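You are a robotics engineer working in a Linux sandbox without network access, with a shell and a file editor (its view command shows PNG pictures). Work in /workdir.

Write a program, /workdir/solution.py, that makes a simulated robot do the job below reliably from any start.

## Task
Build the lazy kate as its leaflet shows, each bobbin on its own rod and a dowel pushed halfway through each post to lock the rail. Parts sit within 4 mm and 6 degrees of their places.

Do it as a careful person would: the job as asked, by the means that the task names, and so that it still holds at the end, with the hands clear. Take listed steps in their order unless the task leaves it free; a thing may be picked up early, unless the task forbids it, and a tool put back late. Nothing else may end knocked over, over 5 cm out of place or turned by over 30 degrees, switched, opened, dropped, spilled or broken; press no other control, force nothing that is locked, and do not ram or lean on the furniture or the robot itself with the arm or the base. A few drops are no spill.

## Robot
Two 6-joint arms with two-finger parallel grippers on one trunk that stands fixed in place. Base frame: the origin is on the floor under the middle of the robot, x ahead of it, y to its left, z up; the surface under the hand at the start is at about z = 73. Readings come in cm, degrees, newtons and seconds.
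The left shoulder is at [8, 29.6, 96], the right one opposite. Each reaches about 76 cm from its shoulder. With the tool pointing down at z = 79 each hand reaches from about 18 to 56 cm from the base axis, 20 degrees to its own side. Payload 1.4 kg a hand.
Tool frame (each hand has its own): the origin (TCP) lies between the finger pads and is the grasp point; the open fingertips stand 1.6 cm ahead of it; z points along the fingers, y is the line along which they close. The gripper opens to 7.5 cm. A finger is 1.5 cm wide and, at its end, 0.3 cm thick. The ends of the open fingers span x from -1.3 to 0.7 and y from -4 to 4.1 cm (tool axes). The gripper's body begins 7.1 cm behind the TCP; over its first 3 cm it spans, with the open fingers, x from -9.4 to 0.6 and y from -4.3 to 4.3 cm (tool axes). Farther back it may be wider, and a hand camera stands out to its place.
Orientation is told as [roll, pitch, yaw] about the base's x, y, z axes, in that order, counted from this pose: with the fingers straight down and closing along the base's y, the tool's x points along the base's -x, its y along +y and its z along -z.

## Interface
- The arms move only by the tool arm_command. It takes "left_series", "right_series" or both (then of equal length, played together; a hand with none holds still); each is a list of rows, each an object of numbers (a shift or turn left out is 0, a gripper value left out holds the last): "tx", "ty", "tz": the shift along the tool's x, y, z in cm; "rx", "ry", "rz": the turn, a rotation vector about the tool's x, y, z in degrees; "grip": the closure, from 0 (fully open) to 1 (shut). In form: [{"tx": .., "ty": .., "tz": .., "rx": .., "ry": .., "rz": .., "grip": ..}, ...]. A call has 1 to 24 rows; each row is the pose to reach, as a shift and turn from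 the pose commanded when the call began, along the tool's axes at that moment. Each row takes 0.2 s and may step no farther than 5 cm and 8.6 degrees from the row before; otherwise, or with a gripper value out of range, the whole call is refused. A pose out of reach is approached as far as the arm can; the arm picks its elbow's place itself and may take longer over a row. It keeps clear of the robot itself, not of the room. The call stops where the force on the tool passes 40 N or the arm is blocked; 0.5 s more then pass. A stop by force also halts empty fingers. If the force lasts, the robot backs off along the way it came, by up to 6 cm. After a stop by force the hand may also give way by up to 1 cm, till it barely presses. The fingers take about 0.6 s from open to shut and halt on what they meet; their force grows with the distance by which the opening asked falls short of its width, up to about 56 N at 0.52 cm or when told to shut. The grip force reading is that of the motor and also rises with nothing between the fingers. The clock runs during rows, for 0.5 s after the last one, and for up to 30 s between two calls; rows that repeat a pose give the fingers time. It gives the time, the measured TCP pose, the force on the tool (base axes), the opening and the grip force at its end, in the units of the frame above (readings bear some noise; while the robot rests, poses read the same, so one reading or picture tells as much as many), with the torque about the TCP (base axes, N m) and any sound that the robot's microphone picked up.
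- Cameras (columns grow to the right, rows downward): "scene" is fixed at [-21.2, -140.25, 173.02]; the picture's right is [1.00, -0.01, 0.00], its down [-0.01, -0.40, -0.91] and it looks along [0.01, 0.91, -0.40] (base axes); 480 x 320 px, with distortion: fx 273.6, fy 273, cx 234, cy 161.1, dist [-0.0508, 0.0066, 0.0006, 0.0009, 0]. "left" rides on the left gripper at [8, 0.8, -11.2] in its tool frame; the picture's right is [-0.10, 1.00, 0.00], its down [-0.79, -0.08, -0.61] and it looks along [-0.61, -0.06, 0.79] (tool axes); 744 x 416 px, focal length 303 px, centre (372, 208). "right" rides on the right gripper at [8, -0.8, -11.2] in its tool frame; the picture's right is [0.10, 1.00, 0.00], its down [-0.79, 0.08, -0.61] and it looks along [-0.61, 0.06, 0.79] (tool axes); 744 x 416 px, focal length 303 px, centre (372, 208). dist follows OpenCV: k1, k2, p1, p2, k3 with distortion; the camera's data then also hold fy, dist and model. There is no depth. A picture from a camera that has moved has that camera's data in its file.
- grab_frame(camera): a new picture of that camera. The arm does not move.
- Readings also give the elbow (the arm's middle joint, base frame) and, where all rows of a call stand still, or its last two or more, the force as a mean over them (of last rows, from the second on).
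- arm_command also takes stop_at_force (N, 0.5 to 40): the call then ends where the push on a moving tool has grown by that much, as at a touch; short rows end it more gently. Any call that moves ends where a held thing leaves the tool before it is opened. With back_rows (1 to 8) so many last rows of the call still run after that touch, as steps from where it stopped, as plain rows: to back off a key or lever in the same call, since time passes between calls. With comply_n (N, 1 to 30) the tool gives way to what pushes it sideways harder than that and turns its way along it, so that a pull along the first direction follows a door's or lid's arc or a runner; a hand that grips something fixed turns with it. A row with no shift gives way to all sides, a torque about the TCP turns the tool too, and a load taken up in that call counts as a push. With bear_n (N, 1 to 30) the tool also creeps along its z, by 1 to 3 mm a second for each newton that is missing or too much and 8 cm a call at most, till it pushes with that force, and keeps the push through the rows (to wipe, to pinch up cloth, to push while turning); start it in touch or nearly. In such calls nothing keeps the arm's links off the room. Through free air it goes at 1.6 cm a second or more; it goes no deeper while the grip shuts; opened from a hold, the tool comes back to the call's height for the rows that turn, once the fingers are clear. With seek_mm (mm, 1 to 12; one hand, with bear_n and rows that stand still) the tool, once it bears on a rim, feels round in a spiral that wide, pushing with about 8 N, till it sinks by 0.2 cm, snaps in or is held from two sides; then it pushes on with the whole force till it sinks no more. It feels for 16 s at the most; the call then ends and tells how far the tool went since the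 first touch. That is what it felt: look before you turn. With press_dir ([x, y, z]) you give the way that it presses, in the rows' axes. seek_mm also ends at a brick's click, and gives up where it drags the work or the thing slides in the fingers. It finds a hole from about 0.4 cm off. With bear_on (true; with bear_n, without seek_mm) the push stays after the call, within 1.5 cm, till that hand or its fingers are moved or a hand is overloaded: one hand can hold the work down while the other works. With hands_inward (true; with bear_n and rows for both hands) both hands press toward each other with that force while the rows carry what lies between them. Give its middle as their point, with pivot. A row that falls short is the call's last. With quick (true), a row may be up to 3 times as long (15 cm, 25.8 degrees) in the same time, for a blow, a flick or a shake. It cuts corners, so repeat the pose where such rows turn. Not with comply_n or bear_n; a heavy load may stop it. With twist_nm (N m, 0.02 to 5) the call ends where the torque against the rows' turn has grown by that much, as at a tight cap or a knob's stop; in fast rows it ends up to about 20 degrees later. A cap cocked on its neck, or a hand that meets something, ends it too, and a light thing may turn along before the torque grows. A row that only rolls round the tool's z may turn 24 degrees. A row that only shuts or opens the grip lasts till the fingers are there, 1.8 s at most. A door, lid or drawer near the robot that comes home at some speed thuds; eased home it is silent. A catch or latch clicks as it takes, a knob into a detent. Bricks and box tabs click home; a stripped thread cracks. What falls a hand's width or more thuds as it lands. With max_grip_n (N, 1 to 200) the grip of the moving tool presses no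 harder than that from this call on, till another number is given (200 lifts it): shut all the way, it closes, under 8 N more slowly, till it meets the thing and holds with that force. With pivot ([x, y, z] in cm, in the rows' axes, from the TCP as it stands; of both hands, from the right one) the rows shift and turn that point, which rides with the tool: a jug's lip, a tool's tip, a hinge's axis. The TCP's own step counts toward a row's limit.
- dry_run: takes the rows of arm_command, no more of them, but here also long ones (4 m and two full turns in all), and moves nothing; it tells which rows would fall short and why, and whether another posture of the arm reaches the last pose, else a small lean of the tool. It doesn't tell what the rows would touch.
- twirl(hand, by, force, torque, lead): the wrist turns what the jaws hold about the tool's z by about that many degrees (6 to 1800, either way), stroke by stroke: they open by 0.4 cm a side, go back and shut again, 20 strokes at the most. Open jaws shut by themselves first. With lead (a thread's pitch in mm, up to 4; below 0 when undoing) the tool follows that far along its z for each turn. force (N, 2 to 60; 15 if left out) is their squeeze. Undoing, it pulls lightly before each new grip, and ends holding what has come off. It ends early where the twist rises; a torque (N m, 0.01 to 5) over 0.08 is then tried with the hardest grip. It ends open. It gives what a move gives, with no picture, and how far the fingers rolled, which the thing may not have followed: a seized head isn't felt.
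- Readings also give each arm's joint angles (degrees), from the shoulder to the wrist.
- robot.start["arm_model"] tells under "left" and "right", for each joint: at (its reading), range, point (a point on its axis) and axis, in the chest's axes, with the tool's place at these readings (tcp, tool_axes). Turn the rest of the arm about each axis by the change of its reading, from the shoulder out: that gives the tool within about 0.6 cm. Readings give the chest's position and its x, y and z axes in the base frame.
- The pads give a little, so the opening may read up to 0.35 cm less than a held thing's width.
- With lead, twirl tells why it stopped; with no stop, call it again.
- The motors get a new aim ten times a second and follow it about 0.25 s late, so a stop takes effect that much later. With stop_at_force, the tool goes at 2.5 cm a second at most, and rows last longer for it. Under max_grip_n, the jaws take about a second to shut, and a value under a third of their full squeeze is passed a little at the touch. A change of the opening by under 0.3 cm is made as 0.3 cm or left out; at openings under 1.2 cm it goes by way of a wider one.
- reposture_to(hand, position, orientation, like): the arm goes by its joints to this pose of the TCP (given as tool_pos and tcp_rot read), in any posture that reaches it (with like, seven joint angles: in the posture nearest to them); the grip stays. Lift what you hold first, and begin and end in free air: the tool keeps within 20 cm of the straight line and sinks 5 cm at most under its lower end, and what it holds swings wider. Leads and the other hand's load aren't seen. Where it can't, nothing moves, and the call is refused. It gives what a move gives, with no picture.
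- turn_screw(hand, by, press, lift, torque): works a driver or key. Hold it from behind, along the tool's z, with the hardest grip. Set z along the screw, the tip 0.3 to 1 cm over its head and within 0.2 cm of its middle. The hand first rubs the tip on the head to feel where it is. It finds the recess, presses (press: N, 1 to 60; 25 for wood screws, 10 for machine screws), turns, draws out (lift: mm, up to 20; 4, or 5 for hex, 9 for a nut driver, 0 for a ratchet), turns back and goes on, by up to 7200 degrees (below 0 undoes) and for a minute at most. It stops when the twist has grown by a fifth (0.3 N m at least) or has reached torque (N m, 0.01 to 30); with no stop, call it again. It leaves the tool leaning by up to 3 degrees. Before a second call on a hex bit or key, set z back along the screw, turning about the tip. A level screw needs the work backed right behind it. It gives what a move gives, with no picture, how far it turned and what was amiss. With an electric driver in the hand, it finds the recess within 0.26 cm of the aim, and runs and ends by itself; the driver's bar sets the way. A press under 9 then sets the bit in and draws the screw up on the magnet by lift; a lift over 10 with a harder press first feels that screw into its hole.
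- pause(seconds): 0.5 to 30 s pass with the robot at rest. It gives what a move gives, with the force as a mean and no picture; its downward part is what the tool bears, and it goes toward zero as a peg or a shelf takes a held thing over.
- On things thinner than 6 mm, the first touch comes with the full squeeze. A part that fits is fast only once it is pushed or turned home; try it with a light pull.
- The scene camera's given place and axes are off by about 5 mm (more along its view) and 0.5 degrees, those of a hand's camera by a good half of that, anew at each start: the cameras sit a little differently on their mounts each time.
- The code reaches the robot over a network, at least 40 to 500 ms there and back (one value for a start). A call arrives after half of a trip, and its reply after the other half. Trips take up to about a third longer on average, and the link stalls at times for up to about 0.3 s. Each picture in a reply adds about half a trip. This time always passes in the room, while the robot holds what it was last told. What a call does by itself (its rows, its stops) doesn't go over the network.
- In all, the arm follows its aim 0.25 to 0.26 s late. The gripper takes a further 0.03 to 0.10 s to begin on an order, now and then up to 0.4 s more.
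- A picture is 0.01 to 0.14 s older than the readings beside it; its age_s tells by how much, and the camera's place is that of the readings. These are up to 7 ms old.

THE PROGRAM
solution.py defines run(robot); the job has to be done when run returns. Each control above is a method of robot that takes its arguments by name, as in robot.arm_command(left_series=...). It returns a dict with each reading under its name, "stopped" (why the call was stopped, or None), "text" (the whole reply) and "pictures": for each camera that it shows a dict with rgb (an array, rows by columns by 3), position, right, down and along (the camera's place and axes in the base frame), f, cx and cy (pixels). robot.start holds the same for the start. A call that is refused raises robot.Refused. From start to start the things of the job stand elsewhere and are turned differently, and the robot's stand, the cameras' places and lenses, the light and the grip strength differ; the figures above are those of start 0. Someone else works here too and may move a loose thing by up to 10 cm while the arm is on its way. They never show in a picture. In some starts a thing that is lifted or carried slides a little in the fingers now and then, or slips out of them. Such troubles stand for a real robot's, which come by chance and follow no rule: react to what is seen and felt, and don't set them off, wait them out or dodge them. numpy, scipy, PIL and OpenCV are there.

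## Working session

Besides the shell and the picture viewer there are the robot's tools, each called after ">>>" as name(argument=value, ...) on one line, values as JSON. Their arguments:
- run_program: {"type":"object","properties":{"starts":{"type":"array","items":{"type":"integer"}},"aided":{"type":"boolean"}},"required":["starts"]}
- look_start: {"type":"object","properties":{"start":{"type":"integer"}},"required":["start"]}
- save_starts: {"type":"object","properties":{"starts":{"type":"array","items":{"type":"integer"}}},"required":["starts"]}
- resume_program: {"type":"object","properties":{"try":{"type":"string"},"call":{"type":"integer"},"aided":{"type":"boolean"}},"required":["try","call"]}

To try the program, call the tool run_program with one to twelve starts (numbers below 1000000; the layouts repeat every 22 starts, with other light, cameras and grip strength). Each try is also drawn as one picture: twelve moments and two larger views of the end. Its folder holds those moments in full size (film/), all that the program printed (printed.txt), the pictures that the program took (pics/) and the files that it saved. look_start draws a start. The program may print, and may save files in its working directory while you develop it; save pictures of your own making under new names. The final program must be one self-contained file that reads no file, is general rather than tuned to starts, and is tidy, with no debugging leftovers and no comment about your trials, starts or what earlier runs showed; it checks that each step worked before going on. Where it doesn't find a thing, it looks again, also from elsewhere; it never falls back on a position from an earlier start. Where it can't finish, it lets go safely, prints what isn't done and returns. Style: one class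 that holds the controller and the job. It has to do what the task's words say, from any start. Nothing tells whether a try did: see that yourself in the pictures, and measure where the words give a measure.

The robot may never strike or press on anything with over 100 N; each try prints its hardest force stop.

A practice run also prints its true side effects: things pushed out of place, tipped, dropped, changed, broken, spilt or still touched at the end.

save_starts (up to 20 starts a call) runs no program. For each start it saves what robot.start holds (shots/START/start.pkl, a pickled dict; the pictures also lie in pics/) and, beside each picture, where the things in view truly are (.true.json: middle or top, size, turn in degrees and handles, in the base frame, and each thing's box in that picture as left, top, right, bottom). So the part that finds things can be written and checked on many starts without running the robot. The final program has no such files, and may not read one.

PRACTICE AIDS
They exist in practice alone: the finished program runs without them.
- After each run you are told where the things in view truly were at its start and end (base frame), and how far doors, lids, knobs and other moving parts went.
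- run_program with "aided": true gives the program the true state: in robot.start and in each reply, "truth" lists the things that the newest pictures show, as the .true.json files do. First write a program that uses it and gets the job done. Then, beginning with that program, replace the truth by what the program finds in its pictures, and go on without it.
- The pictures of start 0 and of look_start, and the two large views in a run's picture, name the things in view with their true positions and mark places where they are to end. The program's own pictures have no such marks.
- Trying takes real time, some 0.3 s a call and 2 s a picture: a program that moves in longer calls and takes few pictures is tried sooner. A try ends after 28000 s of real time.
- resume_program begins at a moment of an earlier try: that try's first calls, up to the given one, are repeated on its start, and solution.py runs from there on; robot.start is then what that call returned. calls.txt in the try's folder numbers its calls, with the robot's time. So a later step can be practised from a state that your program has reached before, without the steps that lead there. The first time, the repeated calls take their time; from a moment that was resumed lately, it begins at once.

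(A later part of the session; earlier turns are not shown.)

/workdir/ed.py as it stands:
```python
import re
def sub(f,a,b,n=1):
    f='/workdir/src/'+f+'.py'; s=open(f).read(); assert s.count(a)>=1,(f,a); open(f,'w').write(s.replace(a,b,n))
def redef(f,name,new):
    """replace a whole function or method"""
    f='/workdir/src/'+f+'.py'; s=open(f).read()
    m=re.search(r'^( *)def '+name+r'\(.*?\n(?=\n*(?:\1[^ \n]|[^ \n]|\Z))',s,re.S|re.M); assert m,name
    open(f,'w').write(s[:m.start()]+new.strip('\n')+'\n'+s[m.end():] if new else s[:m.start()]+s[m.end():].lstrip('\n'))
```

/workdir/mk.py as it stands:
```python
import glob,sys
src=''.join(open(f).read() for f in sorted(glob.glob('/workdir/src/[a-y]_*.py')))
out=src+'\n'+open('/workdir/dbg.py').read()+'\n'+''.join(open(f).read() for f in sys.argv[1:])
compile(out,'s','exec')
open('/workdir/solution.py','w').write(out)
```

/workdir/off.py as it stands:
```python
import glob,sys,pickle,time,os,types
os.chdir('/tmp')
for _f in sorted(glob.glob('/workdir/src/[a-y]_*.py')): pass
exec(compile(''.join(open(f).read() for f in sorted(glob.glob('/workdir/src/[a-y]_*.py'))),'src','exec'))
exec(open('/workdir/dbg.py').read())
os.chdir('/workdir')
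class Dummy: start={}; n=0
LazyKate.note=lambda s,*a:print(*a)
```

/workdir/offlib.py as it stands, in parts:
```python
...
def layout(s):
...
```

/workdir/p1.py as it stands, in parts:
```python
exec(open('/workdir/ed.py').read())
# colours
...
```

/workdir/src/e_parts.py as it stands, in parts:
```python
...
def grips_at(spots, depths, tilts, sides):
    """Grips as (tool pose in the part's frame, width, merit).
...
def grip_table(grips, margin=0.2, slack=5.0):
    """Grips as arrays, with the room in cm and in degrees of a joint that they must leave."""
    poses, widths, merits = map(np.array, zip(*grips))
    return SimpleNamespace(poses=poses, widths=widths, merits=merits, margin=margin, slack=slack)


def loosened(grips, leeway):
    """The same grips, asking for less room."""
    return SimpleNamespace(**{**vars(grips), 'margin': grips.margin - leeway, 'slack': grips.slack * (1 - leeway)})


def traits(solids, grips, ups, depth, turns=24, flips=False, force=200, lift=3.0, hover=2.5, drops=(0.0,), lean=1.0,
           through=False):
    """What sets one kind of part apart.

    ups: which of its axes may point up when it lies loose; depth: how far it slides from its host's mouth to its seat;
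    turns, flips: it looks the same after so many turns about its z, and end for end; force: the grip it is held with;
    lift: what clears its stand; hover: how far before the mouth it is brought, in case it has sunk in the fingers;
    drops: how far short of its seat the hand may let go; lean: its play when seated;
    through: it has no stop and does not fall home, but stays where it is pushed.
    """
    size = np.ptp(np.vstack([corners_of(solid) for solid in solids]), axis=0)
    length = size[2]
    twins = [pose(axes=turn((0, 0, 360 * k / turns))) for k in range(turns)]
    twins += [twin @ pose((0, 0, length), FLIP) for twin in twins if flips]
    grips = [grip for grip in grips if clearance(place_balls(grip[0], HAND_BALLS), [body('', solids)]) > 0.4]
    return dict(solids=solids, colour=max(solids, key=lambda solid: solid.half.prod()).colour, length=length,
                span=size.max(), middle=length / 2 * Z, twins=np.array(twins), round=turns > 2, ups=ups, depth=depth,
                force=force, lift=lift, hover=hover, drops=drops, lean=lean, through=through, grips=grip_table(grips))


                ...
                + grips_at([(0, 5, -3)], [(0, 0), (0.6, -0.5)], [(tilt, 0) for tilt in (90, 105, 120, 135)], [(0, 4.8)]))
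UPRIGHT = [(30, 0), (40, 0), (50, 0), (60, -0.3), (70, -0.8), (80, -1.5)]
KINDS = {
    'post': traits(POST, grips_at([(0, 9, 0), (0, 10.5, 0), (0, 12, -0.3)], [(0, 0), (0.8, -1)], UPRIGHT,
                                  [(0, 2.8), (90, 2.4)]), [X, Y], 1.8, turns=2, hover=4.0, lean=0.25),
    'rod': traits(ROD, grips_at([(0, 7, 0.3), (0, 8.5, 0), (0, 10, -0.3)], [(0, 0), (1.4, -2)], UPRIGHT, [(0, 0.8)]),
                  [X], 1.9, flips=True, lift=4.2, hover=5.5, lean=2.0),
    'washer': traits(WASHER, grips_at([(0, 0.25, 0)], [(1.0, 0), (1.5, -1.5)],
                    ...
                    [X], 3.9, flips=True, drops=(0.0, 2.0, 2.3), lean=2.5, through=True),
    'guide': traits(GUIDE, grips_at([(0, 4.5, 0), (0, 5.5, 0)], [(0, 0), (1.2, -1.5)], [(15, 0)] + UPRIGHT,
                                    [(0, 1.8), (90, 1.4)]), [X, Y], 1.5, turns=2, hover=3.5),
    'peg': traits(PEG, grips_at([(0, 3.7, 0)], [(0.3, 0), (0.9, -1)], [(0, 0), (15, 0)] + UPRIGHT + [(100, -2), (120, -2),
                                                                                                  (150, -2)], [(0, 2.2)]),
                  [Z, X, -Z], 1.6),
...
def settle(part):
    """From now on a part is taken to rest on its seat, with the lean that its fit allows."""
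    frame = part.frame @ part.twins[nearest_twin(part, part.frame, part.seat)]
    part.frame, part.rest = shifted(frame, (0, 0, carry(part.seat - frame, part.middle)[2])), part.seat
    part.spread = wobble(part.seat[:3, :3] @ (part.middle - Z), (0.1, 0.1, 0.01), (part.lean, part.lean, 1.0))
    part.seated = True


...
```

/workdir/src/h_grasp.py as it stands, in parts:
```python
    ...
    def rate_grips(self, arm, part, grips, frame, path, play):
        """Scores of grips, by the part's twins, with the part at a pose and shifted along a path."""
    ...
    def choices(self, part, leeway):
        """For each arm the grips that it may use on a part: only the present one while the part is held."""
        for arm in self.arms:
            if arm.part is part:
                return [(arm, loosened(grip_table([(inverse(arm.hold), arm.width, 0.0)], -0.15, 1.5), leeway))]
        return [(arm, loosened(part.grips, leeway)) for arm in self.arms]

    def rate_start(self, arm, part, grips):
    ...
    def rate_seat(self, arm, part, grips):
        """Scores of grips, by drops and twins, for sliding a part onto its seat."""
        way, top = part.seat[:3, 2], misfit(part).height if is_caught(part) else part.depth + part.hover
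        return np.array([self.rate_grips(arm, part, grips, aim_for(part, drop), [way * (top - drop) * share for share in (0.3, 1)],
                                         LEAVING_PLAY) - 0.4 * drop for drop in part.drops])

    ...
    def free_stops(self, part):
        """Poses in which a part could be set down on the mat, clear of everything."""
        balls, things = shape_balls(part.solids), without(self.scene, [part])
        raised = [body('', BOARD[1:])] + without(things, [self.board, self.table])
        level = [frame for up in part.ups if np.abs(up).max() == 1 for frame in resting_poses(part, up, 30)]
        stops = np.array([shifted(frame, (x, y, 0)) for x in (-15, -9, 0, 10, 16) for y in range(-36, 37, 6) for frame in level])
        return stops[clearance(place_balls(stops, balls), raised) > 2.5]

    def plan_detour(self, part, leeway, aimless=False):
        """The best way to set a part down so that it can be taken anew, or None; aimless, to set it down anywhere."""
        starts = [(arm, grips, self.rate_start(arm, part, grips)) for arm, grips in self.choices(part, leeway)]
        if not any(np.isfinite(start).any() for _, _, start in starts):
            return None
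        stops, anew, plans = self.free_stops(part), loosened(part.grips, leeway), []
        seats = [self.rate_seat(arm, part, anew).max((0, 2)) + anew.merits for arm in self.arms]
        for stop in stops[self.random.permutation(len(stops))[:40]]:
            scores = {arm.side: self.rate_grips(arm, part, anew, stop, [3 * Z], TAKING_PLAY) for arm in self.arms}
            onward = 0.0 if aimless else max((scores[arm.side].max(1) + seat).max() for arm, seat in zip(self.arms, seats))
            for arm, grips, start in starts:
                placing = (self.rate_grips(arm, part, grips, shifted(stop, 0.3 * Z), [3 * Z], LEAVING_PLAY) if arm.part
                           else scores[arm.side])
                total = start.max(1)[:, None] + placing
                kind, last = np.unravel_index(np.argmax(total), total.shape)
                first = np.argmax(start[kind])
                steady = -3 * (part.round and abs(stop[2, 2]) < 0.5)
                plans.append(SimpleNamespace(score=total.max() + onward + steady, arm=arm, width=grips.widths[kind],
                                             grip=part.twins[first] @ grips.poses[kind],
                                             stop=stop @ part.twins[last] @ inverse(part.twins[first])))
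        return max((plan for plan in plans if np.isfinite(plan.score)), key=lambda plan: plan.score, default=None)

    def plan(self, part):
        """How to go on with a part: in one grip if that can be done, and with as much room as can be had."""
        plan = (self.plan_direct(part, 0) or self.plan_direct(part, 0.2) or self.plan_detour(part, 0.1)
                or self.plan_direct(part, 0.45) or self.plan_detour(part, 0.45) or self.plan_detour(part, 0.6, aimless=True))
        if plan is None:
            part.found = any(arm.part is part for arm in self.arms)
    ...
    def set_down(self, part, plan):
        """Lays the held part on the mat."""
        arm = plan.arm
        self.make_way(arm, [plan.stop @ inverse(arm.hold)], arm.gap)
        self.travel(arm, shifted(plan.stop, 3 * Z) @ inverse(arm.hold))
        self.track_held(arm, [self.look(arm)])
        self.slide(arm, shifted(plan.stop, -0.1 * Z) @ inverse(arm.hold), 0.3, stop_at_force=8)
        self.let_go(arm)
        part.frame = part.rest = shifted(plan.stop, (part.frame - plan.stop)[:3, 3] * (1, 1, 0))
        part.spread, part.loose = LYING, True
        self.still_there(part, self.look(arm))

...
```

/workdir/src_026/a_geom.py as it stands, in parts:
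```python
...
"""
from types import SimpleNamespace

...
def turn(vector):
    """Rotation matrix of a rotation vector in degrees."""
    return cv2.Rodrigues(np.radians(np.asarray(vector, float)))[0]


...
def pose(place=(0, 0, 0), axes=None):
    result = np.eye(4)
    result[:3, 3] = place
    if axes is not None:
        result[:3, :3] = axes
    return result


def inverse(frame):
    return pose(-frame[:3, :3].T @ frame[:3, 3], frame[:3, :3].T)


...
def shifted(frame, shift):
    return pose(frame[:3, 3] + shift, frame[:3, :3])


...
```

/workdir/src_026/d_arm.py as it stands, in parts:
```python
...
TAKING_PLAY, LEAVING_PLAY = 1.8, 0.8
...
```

```bash
cd /workdir && cat > /tmp/e3.py <<'EOF'
exec(open('/workdir/ed.py').read())
sub('e_parts',"UPRIGHT = [(30, 0), (40, 0), (50, 0), (60, -0.3), (70, -0.8), (80, -1.5)]\n",
"UPRIGHT = [(30, 0), (40, 0), (50, 0), (60, -0.3), (70, -0.8), (80, -1.5)]\nFALLEN = [(tilt, -3) for tilt in (95, 110, 125, -55, -70, -85, -100, -120)]\n")
sub('e_parts',"""grips_at([(0, 9, 0), (0, 10.5, 0), (0, 12, -0.3)], [(0, 0), (0.8, -1)], UPRIGHT,
                                  [(0, 2.8), (90, 2.4)])""","""grips_at([(0, 9, 0), (0, 10.5, 0), (0, 12, -0.3)], [(0, 0), (0.8, -1)], UPRIGHT,
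                                  [(0, 2.8), (90, 2.4)])
                   + grips_at([(0, 5, -1), (0, 8, 0), (0, 11, 0)], [(0.8, 0), (1.4, -1)], FALLEN, [(0, 2.8), (90, 2.4)])""")
sub('e_parts',"""[(0, 0), (1.4, -2)], UPRIGHT, [(0, 0.8)]),""","""[(0, 0), (1.4, -2)], UPRIGHT, [(0, 0.8)])
                  + grips_at([(0, 7.5, 0), (0, 10, -0.5), (0, 12.5, -1.5)], [(1.4, 0)], FALLEN, [(0, 0.8)]),""")
sub('e_parts',"""grips_at([(0, 4.5, 0), (0, 5.5, 0)], [(0, 0), (1.2, -1.5)], [(15, 0)] + UPRIGHT,
                                    [(0, 1.8), (90, 1.4)])""","""grips_at([(0, 3.5, 0), (0, 4.5, -0.4), (0, 5.5, -0.8)], [(0, 0), (1.2, -1.5)], [(15, 0)] + UPRIGHT + FALLEN,
                                    [(0, 1.8), (90, 1.4)])""")
sub('e_parts',"""UPRIGHT + [(100, -2), (120, -2),
                                                                                                  (150, -2)], [(0, 2.2)])""","""UPRIGHT + FALLEN + [(150, -3)], [(0, 2.2)])""")
EOF
python /tmp/e3.py; python mk.py; python -c "
exec(open('offlib.py').read())
k=layout(0); print(k.left.linkage.limits); print([(n,len(v['grips'].poses)) for n,v in KINDS.items()])"; (python t32.py 16 1 0 3  > /tmp/a0.txt 2>&1 &) ; timeout 550 python t32.py 16 2 15 14 > /tmp/a1.txt 2>&1; cat /tmp/a0.txt /tmp/a1.txt | cut -c1-200
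```

```text
[[-173.  148.]
 [ -88.  118.]
 [ -88.   85.]
 [-178.   -2.]
 [ -88.   88.]
 [-118.  118.]]
[('post', 166), ('rod', 59), ('washer', 12), ('rail', 52), ('dowel', 30), ('guide', 180), ('peg', 34), ('red bobbin', 34), ('yellow bobbin', 34), ('blue bobbin', 34)]
no truth peg
  post layout 15 at [ 0.19 21.84  1.39] axis [-1.    0.09  0.  ] room -0.0 the post could not be picked up stops 40
post 15 of 16 detours 47 cpu 40
rod 16 of 16 detours 3 cpu 9
  guide layout 10 at [-3.92 -6.9   3.3 ] axis [ 0.42 -0.91  0.  ] room 1.2 the guide could not be picked up stops 40
  guide layout 6 at [  9.72 -12.22   0.9 ] axis [-0.98 -0.17  0.  ] room -0.0 no hand can get at the guide stops 0
  guide layout 17 at [-2.89 -9.31  3.3 ] axis [ 0.91 -0.42  0.  ] room 0.2 the guide could not be picked up stops 40
  guide layout 12 at [  8.1 -22.9   0.9] axis [ 0.97 -0.26  0.  ] room 5.3 the guide could not be picked up stops 40
  guide layout 19 at [  8.8  -16.42   0.9 ] axis [ 0.57 -0.82  0.  ] room 0.6 no hand can get at the guide stops 0
  guide layout 13 at [-12.22  -2.24   0.9 ] axis [-0.17 -0.98  0.  ] room 3.2 the guide could not be picked up stops 40
  guide layout 16 at [ 10.12 -32.77   0.9 ] axis [-0.5   0.87  0.  ] room 0.2 the guide could not be picked up stops 40
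  guide layout 0 at [  6.71 -22.51   0.9 ] axis [0.26 0.97 0.  ] room 3.6 the guide could not be picked up stops 40
guide 8 of 16 detours 244 cpu 478
  peg layout 8 at [9.07 1.76 1.09] axis [-1.   -0.09  0.  ] room 1.1 no hand can get at the peg stops 0
peg 15 of 16 detours 20 cpu 41
```

```bash
cd /workdir && cat > t33.py <<'EOF'
import sys
ARGS=sys.argv[1:]; sys.argv=['x']
exec(open('/workdir/t16.py').read())
idx=int(ARGS[0])
for n in (0,5):
    k=layout(n); p=k.parts[idx]
    for q in k.parts[:idx]: q.frame=q.seat; q.loose=False; settle(q)
    print('K',k.K)
    for hd,w in ((0,1.8),(90,1.4)) if idx==15 else ((0,2.8),(90,2.4)):
        for t in (30,40,45,50,55,60,70,80,-40,-45,-50,-55,-60,-70):
            out=[]
            for z,ah in ((3.5,1.2),(4.5,1.2),(5.5,1.2),(5.5,0.6),(6.2,1.2)) if idx==15 else ((9,.8),(12,.8),(12,0)):
                g=grip_table(grips_at([(0,z,0)],[(ah,0)],[(t,0)],[(hd,w)])); g=loosened(g,0.2)
                s=max(k.rate_seat(a,p,g).max() for a in k.arms)
                st=k.free_stops(p); st=st[np.abs(st[:,2,0 if hd==0 else 1])>0.9][::7]
                m=sum(max(k.rate_grips(a,p,g,f,[3*Z],TAKING_PLAY).max() for a in k.arms)>-99 for f in st[:60])
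                out.append('%5.1f/%2d'%(s,m))
            print(hd,t,*out)
EOF
timeout 500 python t33.py 15
```

```text
K [46.5  8.  73.9]
0 30  -inf/ 0  -inf/ 0   3.9/ 0  -inf/ 0   4.0/ 0
0 40   3.9/ 0   4.1/ 0   4.5/ 0   4.1/ 0   4.5/ 0
0 45   4.4/ 0   4.5/ 0   4.6/ 0   4.5/ 0   4.6/ 0
0 50   4.5/ 1   4.5/ 1   4.5/ 2   4.5/ 0   4.5/ 2
0 55   4.4/ 3   4.5/ 3   4.5/ 3   4.5/ 0   4.5/ 3
0 60   4.2/ 5   4.4/ 4   4.4/ 3   4.4/ 0   4.4/ 3
0 70  -inf/ 7  -inf/ 7   3.8/ 5   3.5/ 0   4.1/ 5
0 80  -inf/ 8  -inf/ 8  -inf/ 9  -inf/ 0  -inf/ 7
0 -40  -inf/ 6  -inf/ 4  -inf/ 4  -inf/ 0  -inf/ 5
0 -45  -inf/ 6  -inf/ 6  -inf/ 6  -inf/ 0  -inf/ 6
0 -50  -inf/ 7  -inf/ 7  -inf/ 7  -inf/ 0  -inf/ 7
0 -55  -inf/ 8  -inf/ 8  -inf/ 8  -inf/ 0  -inf/ 7
0 -60  -inf/ 7  -inf/ 8  -inf/ 8  -inf/ 0  -inf/ 8
0 -70  -inf/ 8  -inf/ 7  -inf/ 6  -inf/ 0  -inf/ 6
90 30  -inf/ 0  -inf/ 0  -inf/ 0  -inf/ 0  -inf/ 0
90 40  -inf/ 0  -inf/ 0  -inf/ 0  -inf/ 0  -inf/ 0
90 45  -inf/ 0  -inf/ 0  -inf/ 0  -inf/ 0  -inf/ 0
90 50  -inf/ 2  -inf/ 2  -inf/ 3  -inf/ 0  -inf/ 3
90 55  -inf/ 7  -inf/ 5  -inf/ 7  -inf/ 0  -inf/ 5
90 60  -inf/ 7  -inf/ 8  -inf/ 8  -inf/ 0  -inf/ 8
90 70  -inf/ 6  -inf/ 8  -inf/ 8  -inf/ 0  -inf/ 8
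90 80  -inf/ 9  -inf/ 7  -inf/ 7  -inf/ 0  -inf/ 8
90 -40  -inf/ 4  -inf/ 4  -inf/ 5  -inf/ 0  -inf/ 6
90 -45  -inf/ 7  -inf/ 8  -inf/ 8  -inf/ 0  -inf/ 7
90 -50  -inf/ 8  -inf/ 8  -inf/ 8  -inf/ 0  -inf/ 8
90 -55  -inf/ 8  -inf/ 7  -inf/ 7  -inf/ 0  -inf/ 8
90 -60  -inf/ 7  -inf/ 8  -inf/ 7  -inf/ 0  -inf/ 7
90 -70  -inf/ 9  -inf/ 9  -inf/ 7  -inf/ 0  -inf/ 7
K [46.5 -2.  73.9]
0 30  -inf/ 0  -inf/ 0   3.9/ 0  -inf/ 0   4.0/ 0
0 40   3.9/ 0   4.1/ 0   4.5/ 0   4.1/ 0   4.5/ 0
0 45   4.4/ 0   4.6/ 0   4.6/ 0   4.5/ 0   4.6/ 0
0 50   4.5/ 1   4.5/ 1   4.5/ 2   4.5/ 0   4.5/ 2
0 55   4.4/ 2   4.5/ 3   4.5/ 3   4.5/ 0   4.5/ 3
0 60   4.2/ 4   4.4/ 5   4.4/ 3   4.4/ 0   4.4/ 3
0 70  -inf/ 5  -inf/ 6   3.8/ 6   3.6/ 0   4.1/ 6
0 80  -inf/ 9  -inf/ 7  -inf/ 8  -inf/ 0  -inf/ 6
0 -40  -inf/ 7  -inf/ 4  -inf/ 4  -inf/ 0  -inf/ 5
0 -45  -inf/ 7  -inf/ 7  -inf/ 6  -inf/ 0  -inf/ 6
0 -50  -inf/ 7  -inf/ 7  -inf/ 7  -inf/ 0  -inf/ 7
0 -55  -inf/ 8  -inf/ 8  -inf/ 8  -inf/ 0  -inf/ 7
0 -60  -inf/ 8  -inf/ 8  -inf/ 8  -inf/ 0  -inf/ 8
0 -70  -inf/ 9  -inf/ 9  -inf/ 8  -inf/ 0  -inf/ 8
90 30  -inf/ 0  -inf/ 0  -inf/ 0  -inf/ 0  -inf/ 0
90 40  -inf/ 0  -inf/ 0  -inf/ 0  -inf/ 0  -inf/ 0
90 45  -inf/ 0  -inf/ 0  -inf/ 0  -inf/ 0  -inf/ 0
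90 50  -inf/ 2  -inf/ 2  -inf/ 2  -inf/ 0  -inf/ 2
90 55  -inf/ 5  -inf/ 4  -inf/ 5  -inf/ 0  -inf/ 4
90 60  -inf/ 5  -inf/ 4  -inf/ 4  -inf/ 0  -inf/ 4
90 70  -inf/ 5  -inf/ 7  -inf/ 6  -inf/ 0  -inf/ 6
90 80  -inf/ 8  -inf/ 7  -inf/ 7  -inf/ 0  -inf/ 9
90 -40  -inf/ 3  -inf/ 3  -inf/ 3  -inf/ 0  -inf/ 4
90 -45  -inf/ 4  -inf/ 4  -inf/ 5  -inf/ 0  -inf/ 5
90 -50  -inf/ 5  -inf/ 5  -inf/ 5  -inf/ 0  -inf/ 4
90 -55  -inf/ 6  -inf/ 5  -inf/ 5  -inf/ 0  -inf/ 5
90 -60  -inf/ 7  -inf/ 6  -inf/ 5  -inf/ 0  -inf/ 5
90 -70  -inf/10  -inf/10  -inf/ 8  -inf/ 0  -inf/ 8
```

```bash
cd /workdir && grep -n -B12 -A14 "post slipped" runs/025_start3/notes.txt | cut -c1-260; grep -n -B6 -A3 "guide slipped" runs/026_start31/notes.txt | cut -c1-260;  grep -n -B6 -A3 "rail slipped" runs/026_start26/notes.txt | cut -c1-260
```

```text
176-[51] anchor left 0.98 206 [-0.04 -0.05  0.01  0.08 -0.04  0.13]
177-[51] sight post True 0.84 210 [ 0.12  0.02 -0.04  0.18  0.7   0.47]
178-[52] t=103.2 left n=6 {'stop_at_force': 15} tool=[ 0.18 35.   10.64] F=[-2.2, -0.7, 0.3] gap=4.62 head pan, tilt: [4.1, 59.7]
179-[52] miss [ 0.02  0.01 -0.04]
180-[53] t=105.5 left n=1 {'max_grip_n': 200} tool=[ 0.34 35.1  10.68] F=[0.1, 0.6, 1.4] gap=2.72 head pan, tilt: [4.1, 59.7]
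181-[54] t=107.7 left n=6  tool=[ 0.31 35.1  13.38] F=[-2.9, -1.1, -2.2] gap=2.7 head pan, tilt: [4.1, 59.7]
182-[55] anchor left 0.99 174 [ 0.01 -0.1  -0.02  0.08  0.19  0.06]
183-[55] SLID [ 0.51 -0.03  0.69 -0.06 -0.67 -0.42] 29 38
184-[55] held own post True 0.75 157 [-0.01  0.   -0.05  0.01 -0.36  0.15]
185-[55] PLAN post left 5.0 grip [ 0.33  0.03 11.42] toolz [ 0.49  0.01 -0.87] drop 0.0 stop None
186-[55] route left 0 0.0 3
187-[56] t=113.3 left n=15  tool=[ 1.26 12.84 18.2 ] F=[-0.5, 0.0, -0.2] gap=0.0 STOP stopped in row 14 (left hand): the held thing left the tool; the commanded pose is now the measured one head pan, tilt: [4.1, 59.7] | heard: thud | stopped in row 14 (left ha
188:[57] TROUBLE the post slipped in the left hand
189-[57] AGAIN post 
190-[57] route left 0 0.0 2
191-[58] t=118.3 left n=7  tool=[-15.51  12.59  19.01] F=[2.0, -0.7, 0.9] gap=0.0 head pan, tilt: [4.1, 59.7]
192-[59] anchor left 0.96 400 [ 0.16 -0.06 -0.03 -0.09 -0.06 -0.02]
193-[59] detect post  0.11 109 -53.8 False 6.0 [ 1.56 32.44  8.4 ] [-0.28  0.   -2.58]
194-[59] detect post  0.84 114 26.0 True 0.81 [-3.47 24.33  1.08] [0.08 1.04 2.39]
195-[59] detect post  0.84 114 26.1 True 0.82 [-3.47 24.33  1.07] [0.08 1.02 2.38]
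196-[59] detect post  0.65 83 3.1 True 1.03 [-3.6  24.27  1.13] [-0.63  0.37  1.01]
197-[59] detect post  0.74 113 14.5 True 1.06 [-3.39 24.32  1.01] [0.11 1.13 2.48]
198-[59] detect post  0.66 104 5.2 True 1.41 [-2.86 22.85  1.06] [-0.15  0.95  2.2 ]
199-[59] detect post  0.66 104 5.2 True 1.41 [-2.86 22.85  1.06] [-0.16  0.95  2.18]
200-[59] detect post  0.62 71 -0.3 True 1.44 [-2.98 22.81  1.11] [-0.21  1.09  2.33]
201-[59] PLAN post left 5.0 grip [ 0.79 -0.   12.14] toolz [ 0.05 -0.16 -0.99] drop 0.0 stop None
202-[59] route left 0 0.0 2
1417-[613] t=1114.6 right n=6  tool=[ 10.16 -36.9    8.5 ] F=[-0.8, -0.3, -1.8] gap=1.68 
1418-[614] anchor right 0.97 72 [-0.03  0.03 -0.09 -0.42 -0.1  -0.13]
1419-[614] held own guide True 0.89 64 [-0.06  0.03  0.06  0.13  0.43  0.44]
1420-[614] PLAN guide right 4.2 grip [ 0.04 -0.02  5.43] toolz [ 0.77 -0.   -0.64] drop 0.0 stop None
1421-[614] route right 0 6.4 4
1422-[615] t=1118.4 right n=24  tool=[  3.58 -31.43  27.5 ] F=[0.6, 0.4, 0.7] gap=0.0 STOP stopped in row 9 (right hand): the held thing left the tool; the commanded pose is now the measured one heard: thud | stopped in row 9 (right hand): the held thing left 
1423:[616] TROUBLE the guide slipped in the right hand
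1424-[616] AGAIN guide 
1425-[616] route right 0 0.0 2
1426-[617] t=1123.9 right n=11  tool=[-14.81 -10.11  18.84] F=[-1.9, -2.8, -1.1] gap=0.0 
945-[400] t=620.2 left n=7  tool=[-18.49   1.09   4.95] F=[0.4, -0.2, -2.5] gap=2.91 
946-[401] anchor left 1.0 99 [-0.05  0.06  0.07  0.09  0.18  0.2 ]
947-[401] held own rail True 1.0 127 [-0.01 -0.1   0.12  0.09  0.59 -0.33]
948-[401] PLAN rail left 4.0 grip [0.01 0.38 2.04] toolz [ 0.01 -0.25 -0.97] drop 0.0 stop None
949-[401] route left 0 0.0 3
950-[402] t=622.7 left n=13  tool=[-10.51  -1.4   12.76] F=[0.3, 0.8, 0.3] gap=0.0 STOP stopped in row 4 (left hand): the held thing left the tool; the commanded pose is now the measured one stopped in row 4 (left hand): the held thing left the tool; the comma
951:[403] TROUBLE the rail slipped in the left hand
952-[403] AGAIN rail 
953-[403] route left 0 0.0 3
954-[404] t=627.8 left n=11  tool=[-13.35  20.65  13.77] F=[1.4, 2.3, 0.4] gap=0.0 
```

```bash
cd /workdir && cat > /tmp/e4.py <<'EOF'
exec(open('/workdir/ed.py').read())
redef('h_grasp','plan_detour','''
    def plan_detour(self, part, leeway, aimless=False):
        """The best way to set a part down so that it can be taken anew, or None; aimless, to set it down anywhere.

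        The part is let go at stop and comes to lie at rest, which differs where it is left to topple.
        """
        starts = [(arm, grips, self.rate_start(arm, part, grips)) for arm, grips in self.choices(part, leeway)]
        starts = [(arm, grips, start) for arm, grips, start in starts if np.isfinite(start).any()]
        rests, anew, plans = self.free_stops(part), loosened(part.grips, leeway), []
        seats = [self.rate_seat(arm, part, anew).max((0, 2)) + anew.merits for arm in self.arms]
        for count, rest in enumerate(self.random.permutation(rests)[:250 * bool(starts)]):
            if count >= 40 and len(plans) > 5:
                break
            onward = 0.0 if aimless else max((self.rate_grips(arm, part, anew, rest, [3 * Z], TAKING_PLAY).max(1) + seat).max()
                                             for arm, seat in zip(self.arms, seats))
            onward -= 3 * (part.round and abs(rest[2, 2]) < 0.5)
            for (arm, grips, start), roll in product(starts, part.rolls if np.isfinite(onward) else ()):
                stop = shifted(rest @ pose(axes=turn(roll * Z)), abs(roll) / 80 * Z)
                total = start.max(1)[:, None] + self.rate_grips(arm, part, grips, shifted(stop, 0.2 * Z), [3 * Z], LEAVING_PLAY)
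                kind, last = np.unravel_index(np.argmax(total), total.shape)
                first = part.twins[np.argmax(start[kind])]
                if np.isfinite(total.max()):
                    twin = part.twins[last] @ inverse(first)
                    plans.append(SimpleNamespace(score=total.max() + onward - abs(roll) / 10, arm=arm, width=grips.widths[kind],
                                                 grip=first @ grips.poses[kind], stop=stop @ twin, rest=rest @ twin))
        return max(plans, key=lambda plan: plan.score, default=None)
''')
sub('h_grasp',"shifted(plan.stop, (part.frame - plan.stop)","shifted(plan.rest, (part.frame - plan.stop)")
sub('a_geom',"from types import","from itertools import product\nfrom types import")
sub('e_parts',"lean=1.0,\n           through=False):","lean=1.0,\n           through=False, rolls=(0,)):")
sub('e_parts',"but stays where it is pushed.\n","but stays where it is pushed; rolls: angles off its side\n    at which it may be laid down, so that it topples onto another side than the one it was found on.\n")
sub('e_parts',"through=through, grips","through=through, rolls=rolls, grips")
sub('e_parts',"1.5, turns=2, hover=3.5)","1.5, turns=2, hover=3.5, rolls=(0, -33, 33))")
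EOF
python /tmp/e4.py; python mk.py; (python t32.py 24 3 0 14 11 > /tmp/a0.txt 2>&1 &) ; timeout 550 python t32.py 24 2 15 > /tmp/a1.txt 2>&1; cat /tmp/a0.txt /tmp/a1.txt | cut -c1-200
```

```text
  guide layout 6 at [  9.72 -12.22   0.9 ] axis [-0.98 -0.17  0.  ] room -0.0 no hand can get at the guide stops 0
  guide layout 19 at [  8.8  -16.42   0.9 ] axis [ 0.57 -0.82  0.  ] room 0.6 no hand can get at the guide stops 0
guide 22 of 24 detours 16 cpu 72
```

```bash
cd /workdir && sleep 45; cat /tmp/a0.txt | cut -c1-200; python t16.py 0 3 7 12 | cut -c1-400; grep -n "" runs/026_start44/notes.txt | sed -n '330,420p' | cut -c1-200
```

```text
The lazy kate is built.
0 | rows | 2076 | calls | 214 | looks | 301 | cpu 7 | rod ('route', 'left', 60, 51.8, 3) | was z1.2 t25 d6 | was z1.2 t25 d5 | was z1.2 t15 d5 | yel z7.8 t55 d0.1 | blu z7.8 t45 d2.0 | red z7.8 t55 d2.0 | dowel ('TROUBLE', RuntimeError('the dowel does not sit right')) | dowel ('TROUBLE', RuntimeError('the dowel does not sit right'))
The lazy kate is built.
3 | rows | 2104 | calls | 216 | looks | 301 | cpu 9 | rod ('route', 'left', 60, 52.0, 3) | was z1.2 t25 d6 | was z1.2 t25 d5 | was z1.2 t15 d5 | yel z7.8 t55 d0.1 | blu z7.8 t45 d2.0 | red z7.8 t55 d2.0 | dowel ('TROUBLE', RuntimeError('the dowel does not sit right')) | dowel ('TROUBLE', RuntimeError('the dowel does not sit right')) | peg ('route', 'left', 120, inf, None)
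The lazy kate is built.
7 | rows | 2132 | calls | 216 | looks | 301 | cpu 7 | rod ('route', 'left', 60, 50.7, 3) | was z1.1 t35 d7 | was z1.2 t25 d5 | was z1.2 t15 d5 | yellow bobbin ('route', 'left', 60, 51.2, 2) | yel z7.8 t65 d0.1 | yellow bobbin ('route', 'left', 120, 16.0, 4) | blu z7.8 t35 d2.0 | red z7.8 t45 d2.0 | dowel ('TROUBLE', RuntimeError('the dowel does not sit right')) | dowel ('TROUBLE', RuntimeError('th
The lazy kate is built.
12 | rows | 2182 | calls | 217 | looks | 301 | cpu 6 | rod ('route', 'left', 60, 35.4, 4) | was z1.2 t25 d6 | was z1.2 t25 d5 | was z1.2 t15 d5 | yel z7.8 t45 d0.1 | blu z7.8 t45 d1.0 | red z8.8 t65 d2.0 | dowel ('TROUBLE', RuntimeError('the dowel does not sit right')) | dowel ('TROUBLE', RuntimeError('the dowel does not sit right')) | peg ('route', 'left', 60, 51.2, 3)
330:[111] SLID [ 2.25  0.12  1.59 -0.73  2.96  1.02] 22 29
331:[111] held own rod True 0.41 58 [ 0.07 -0.05 -0.02 -0.14 -0.22  0.04]
332:[111] held witness rod True 0.76 33 [ 0.05 -0.02  0.01  1.73  2.67 -0.15]
333:[111] sight base True 0.91 217 [ 0.03 -0.01 -0.01  0.02 -0.02  0.01]
334:[111] OFF height=-1.32 aside=0.31 angle=3.85 rise=0.00 est [ 1.51 -7.15  6.68] true [ 1.9 -6.9  9.4] tilt 6 | host est [ 0.03 -0.01  1.19] true [0.  0.  1.2] tilt 0 doubt [-0.    0.01  0.  ]
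335:[112] t=206.1 left n=7 {'stop_at_force': 12} tool=[ 1.6  -6.82  9.52] F=[2.4, -0.9, -2.8] gap=0.66 
336:[113] anchor left 0.95 110 [ 0.02 -0.   -0.08  0.06  0.07 -0.05]
337:[114] anchor right 0.86 203 [ 0.01 -0.05  0.03 -0.02 -0.04 -0.  ]
338:[114] held own rod False 0.34 73 [ 0.05 -0.01  0.07 -0.53  0.41 -0.11]
339:[114] held witness rod True 0.72 39 [ 0.06 -0.03  0.01  0.76  1.09 -0.06]
340:[114] sight base True 0.91 214 [ 0.03 -0.01 -0.    0.02 -0.02  0.  ]
341:[114] OFF height=-0.79 aside=0.17 angle=1.94 rise=0.00 est [ 1.07 -6.94  7.2 ] true [ 1.3 -6.6  9.9] tilt 5 | host est [ 0.03 -0.01  1.2 ] true [0.  0.  1.2] tilt 0 doubt [-0.01  0.01  0.  ]
342:[115] t=209.0 left n=1 {'max_grip_n': 200} tool=[ 1.6  -6.79  9.43] F=[0.5, 0.0, -1.5] gap=1.46 
343:[116] t=211.4 left n=8  tool=[-1.98 -4.4  12.92] F=[2.2, -1.4, -1.4] gap=1.46 
344:[117] anchor left 0.96 101 [ 0.07  0.02 -0.   -0.04  0.05 -0.13]
345:[118] anchor right 0.89 221 [ 0.   -0.02  0.02  0.03 -0.09 -0.01]
346:[118] seated rod [(0.13, 158, -0.89), (0.12, 165, -0.11), (0.12, 166, -0.02)]
347:[118] route left 0 0.0 2
348:[119] t=218.2 left n=21  tool=[-5.95 -1.51 14.14] F=[-3.9, 1.8, -0.2] gap=1.46 
349:[120] anchor left 0.98 160 [ 0.08  0.05  0.01 -0.04  0.25  0.02]
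350:[120] seated rod [(0.25, 73, -0.89), (0.28, 82, -0.08), (0.38, 98, 1.85)]
351:[121] anchor left 0.99 151 [ 0.08  0.04  0.02 -0.07  0.17 -0.02]
352:[121] seated rod [(0.4, 192, 1.59), (0.33, 158, 0.06), (0.41, 192, 1.76)]
353:[121] route right 0 0.0 2
354:[122] t=221.6 right n=5  tool=[-11.06 -19.78  19.13] F=[1.2, 0.3, -0.4] gap=7.5 
355:[123] anchor right 0.96 246 [ 0.06 -0.08 -0.01  0.17 -0.25 -0.12]
356:[123] seated rod [(0.34, 293, 2.09), (0.26, 247, -0.01), (0.35, 303, 2.08)]
357:[123] sight base True 0.98 338 [ 0.02 -0.01  0.    0.04 -0.05 -0.01]
358:[123] CONFIRM rod False height=1.51 aside=0.98 angle=8.43 rise=0.00 est [ 0.94 -7.95  9.51] true [ 8.6 -9.2  2.1] tilt 103 axial 0.04
359:[123] TROUBLE the rod does not sit right
360:[123] AGAIN rod 
361:[123] route right 0 0.0 2
362:[124] t=224.3 right n=4  tool=[-12.6  -22.96  13.67] F=[-0.3, 1.0, 1.4] gap=7.5 
363:[125] anchor right 0.91 255 [-0.1  -0.11 -0.03  0.05  0.01  0.11]
364:[125] detect rod  0.0 10 -4.2 True 0.75 [ 2.62 -9.74  9.5 ] [-0.66 -0.45  6.8 ]
365:[125] detect rod  0.0 0 -0.0 True 6.0 [26.06 -2.31  0.39] [0. 0. 0.]
366:[125] detect rod  0.0 0 -0.0 True 6.0 [31.22 -0.24  0.39] [0. 0. 0.]
367:[125] detect rod tilted 0.0 0 -2.0 True 6.0 [26.06 -2.31  0.39] [0. 0. 0.]
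368:[125] detect rod tilted 0.0 0 -2.0 True 6.0 [31.22 -0.24  0.39] [0. 0. 0.]
369:[125] route right 0 3.0 3
370:[126] t=228.3 right n=12  tool=[-23.23  -9.34  15.9 ] F=[-1.9, -2.7, -0.5] gap=7.5 
371:[127] anchor right 0.85 381 [ 0.06 -0.17  0.06 -0.05  0.23  0.04]
372:[127] detect rod  0.27 30 -3.3 True -0.88 [  0.63 -11.67   9.49] [-1.54  0.14 -1.01]
373:[127] detect rod  0.0 0 -0.0 True 6.0 [28.34 -5.76  0.39] [0. 0. 0.]
374:[127] detect rod  0.0 0 -0.0 True 6.0 [27.96 -3.61  0.39] [0. 0. 0.]
375:[127] detect rod  0.27 45 -2.1 True 2.45 [-5.03  3.75  2.76] [-0.35  0.13 10.52]
376:[127] detect rod  0.42 12 1.2 True 0.83 [-2.93  4.8   2.8 ] [-0.09  0.07 -1.06]
377:[127] detect rod tilted 0.0 0 -2.0 True 6.0 [25.54 -5.98  1.45] [0. 0. 0.]
378:[127] detect rod tilted 0.5 8 -1.5 True 6.0 [25.17 -3.92  1.46] [-1.25  1.48 -0.21]
379:[127] detect rod tilted 0.25 40 -9.6 True 2.36 [-5.13  3.45  2.89] [-1.57  1.81  6.88]
380:[127] route right 0 0.0 4
381:[128] t=233.8 right n=18  tool=[ -0.79 -21.    21.81] F=[-3.8, -0.9, -1.9] gap=7.5 
382:[129] anchor right 0.97 95 [0.04 0.04 0.09 0.11 0.27 0.13]
383:[129] detect rod  0.0 20 -6.0 True 2.48 [ 0.94 -7.95  9.51] [ 0.  0. -0.]
384:[129] detect rod  0.0 0 -0.0 True 5.91 [21.25 -8.75  0.39] [0. 0. 0.]
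385:[129] detect rod  0.0 0 -0.0 True 6.0 [21.16 -8.26  0.39] [0. 0. 0.]
386:[129] detect rod  0.0 0 -0.0 True 6.0 [22.19 -7.81  0.39] [0. 0. 0.]
387:[129] detect rod  0.0 0 -0.0 True 6.0 [22.62 -6.42  0.39] [0. 0. 0.]
388:[129] detect rod  0.0 0 -0.0 True 6.0 [21.55 -3.65  0.39] [0. 0. 0.]
389:[129] detect rod  0.0 0 -0.0 True 6.0 [21.84 -3.47  0.39] [0. 0. 0.]
390:[129] detect rod  0.0 0 -0.0 True 5.81 [16.93 -7.5   0.39] [0. 0. 0.]
391:[129] detect rod tilted 0.48 69 0.6 True 4.13 [19.25 -9.32  1.96] [0.21 0.01 0.18]
392:[129] detect rod tilted 0.55 73 5.9 True 4.67 [19.17 -8.75  2.03] [3.9  0.01 4.22]
393:[129] detect rod tilted 0.11 47 -17.7 True 4.24 [19.97 -8.52  2.28] [ 0.49 -0.08 -0.26]
394:[129] route left 0 0.0 2
395:[130] t=240.3 left n=24  tool=[10.35  6.05 18.02] F=[-7.6, 0.4, -1.9] gap=1.46 
396:[131] t=241.6 left n=2  tool=[10.82  5.88 18.3 ] F=[-5.1, 1.3, -1.3] gap=1.46 
397:[132] anchor left 0.86 154 [ 0.16 -0.01 -0.02  0.13 -0.03  0.08]
398:[132] detect rod  0.49 74 12.2 True 4.44 [19.21 -8.83  2.05] [-1.08 -0.04 -2.45]
399:[132] detect rod  0.11 66 -13.3 True -0.0 [ 0.41 -7.24  2.76] [ 0.35 -0.07  9.85]
400:[132] detect rod  0.18 60 -7.1 True 4.11 [-5.48 -7.    2.82] [ -0.06  -0.01 -12.01]
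401:[132] detect rod  1.0 30 20.9 True 4.46 [ 6.11 -1.91  0.39] [-0.05 -0.    0.02]
402:[132] detect rod  0.0 66 -19.8 True 0.93 [-0.21 -5.54  2.79] [0. 0. 0.]
403:[132] detect rod  0.0 0 -0.0 True 2.36 [-5.88 -5.29  0.99] [0. 0. 0.]
404:[132] detect rod  0.0 0 -0.0 True 1.67 [-5.88 -5.29  0.99] [0. 0. 0.]
405:[132] detect rod  0.04 24 -6.5 True 6.0 [-13.72 -50.48  -0.49] [0.1  0.18 1.62]
406:[132] detect rod tilted 0.04 72 -30.7 True 2.7 [-1.68 -7.22  2.85] [-0.51  0.19 -0.5 ]
407:[132] detect rod tilted 0.39 67 -5.5 True 4.41 [-5.33 -6.78  3.72] [ -8.11  -2.95 -15.53]
408:[132] detect rod tilted 1.0 30 14.8 True 4.49 [ 6.1  -1.78  0.45] [-0.48 -0.    0.03]
409:[132] route right 0 0.0 2
410:[133] t=248.1 right n=23  tool=[  6.64 -19.18  16.25] F=[-7.4, 0.1, -1.0] gap=7.5 
411:[134] anchor right 0.95 154 [ 0.02  0.2   0.17 -0.07 -0.02  0.1 ]
412:[134] detect rod  0.82 39 19.4 True 4.53 [ 6.16 -1.9   0.4 ] [ 0.59 -0.   -0.04]
413:[134] detect rod  0.0 0 -0.0 True 6.0 [23.99 -5.94  0.39] [0. 0. 0.]
414:[134] detect rod  0.0 0 -6.4 True 6.0 [24.79 -4.11  0.4 ] [ -0.25  -4.23 -14.36]
415:[134] detect rod  0.82 39 18.9 True 4.6 [ 6.16 -1.82  0.37] [ 0.96  0.   -0.01]
416:[134] detect rod  0.74 38 14.9 True 5.58 [ 6.15 -0.23  0.37] [1.15 0.   0.05]
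417:[134] detect rod  0.0 0 -0.0 True 0.02 [-10.32  28.71   0.39] [0. 0. 0.]
418:[134] detect rod  0.0 0 -5.2 True 4.3 [-3.95 14.96 -0.19] [ -1.47  -3.11 -18.82]
419:[134] detect rod  0.0 0 -0.0 True 3.07 [-2.52  5.88  2.79] [0. 0. 0.]
420:[134] detect rod tilted 0.44 16 -2.0 True 6.0 [22.68 -8.06  2.07] [-0.03 -0.02 -1.98]
```

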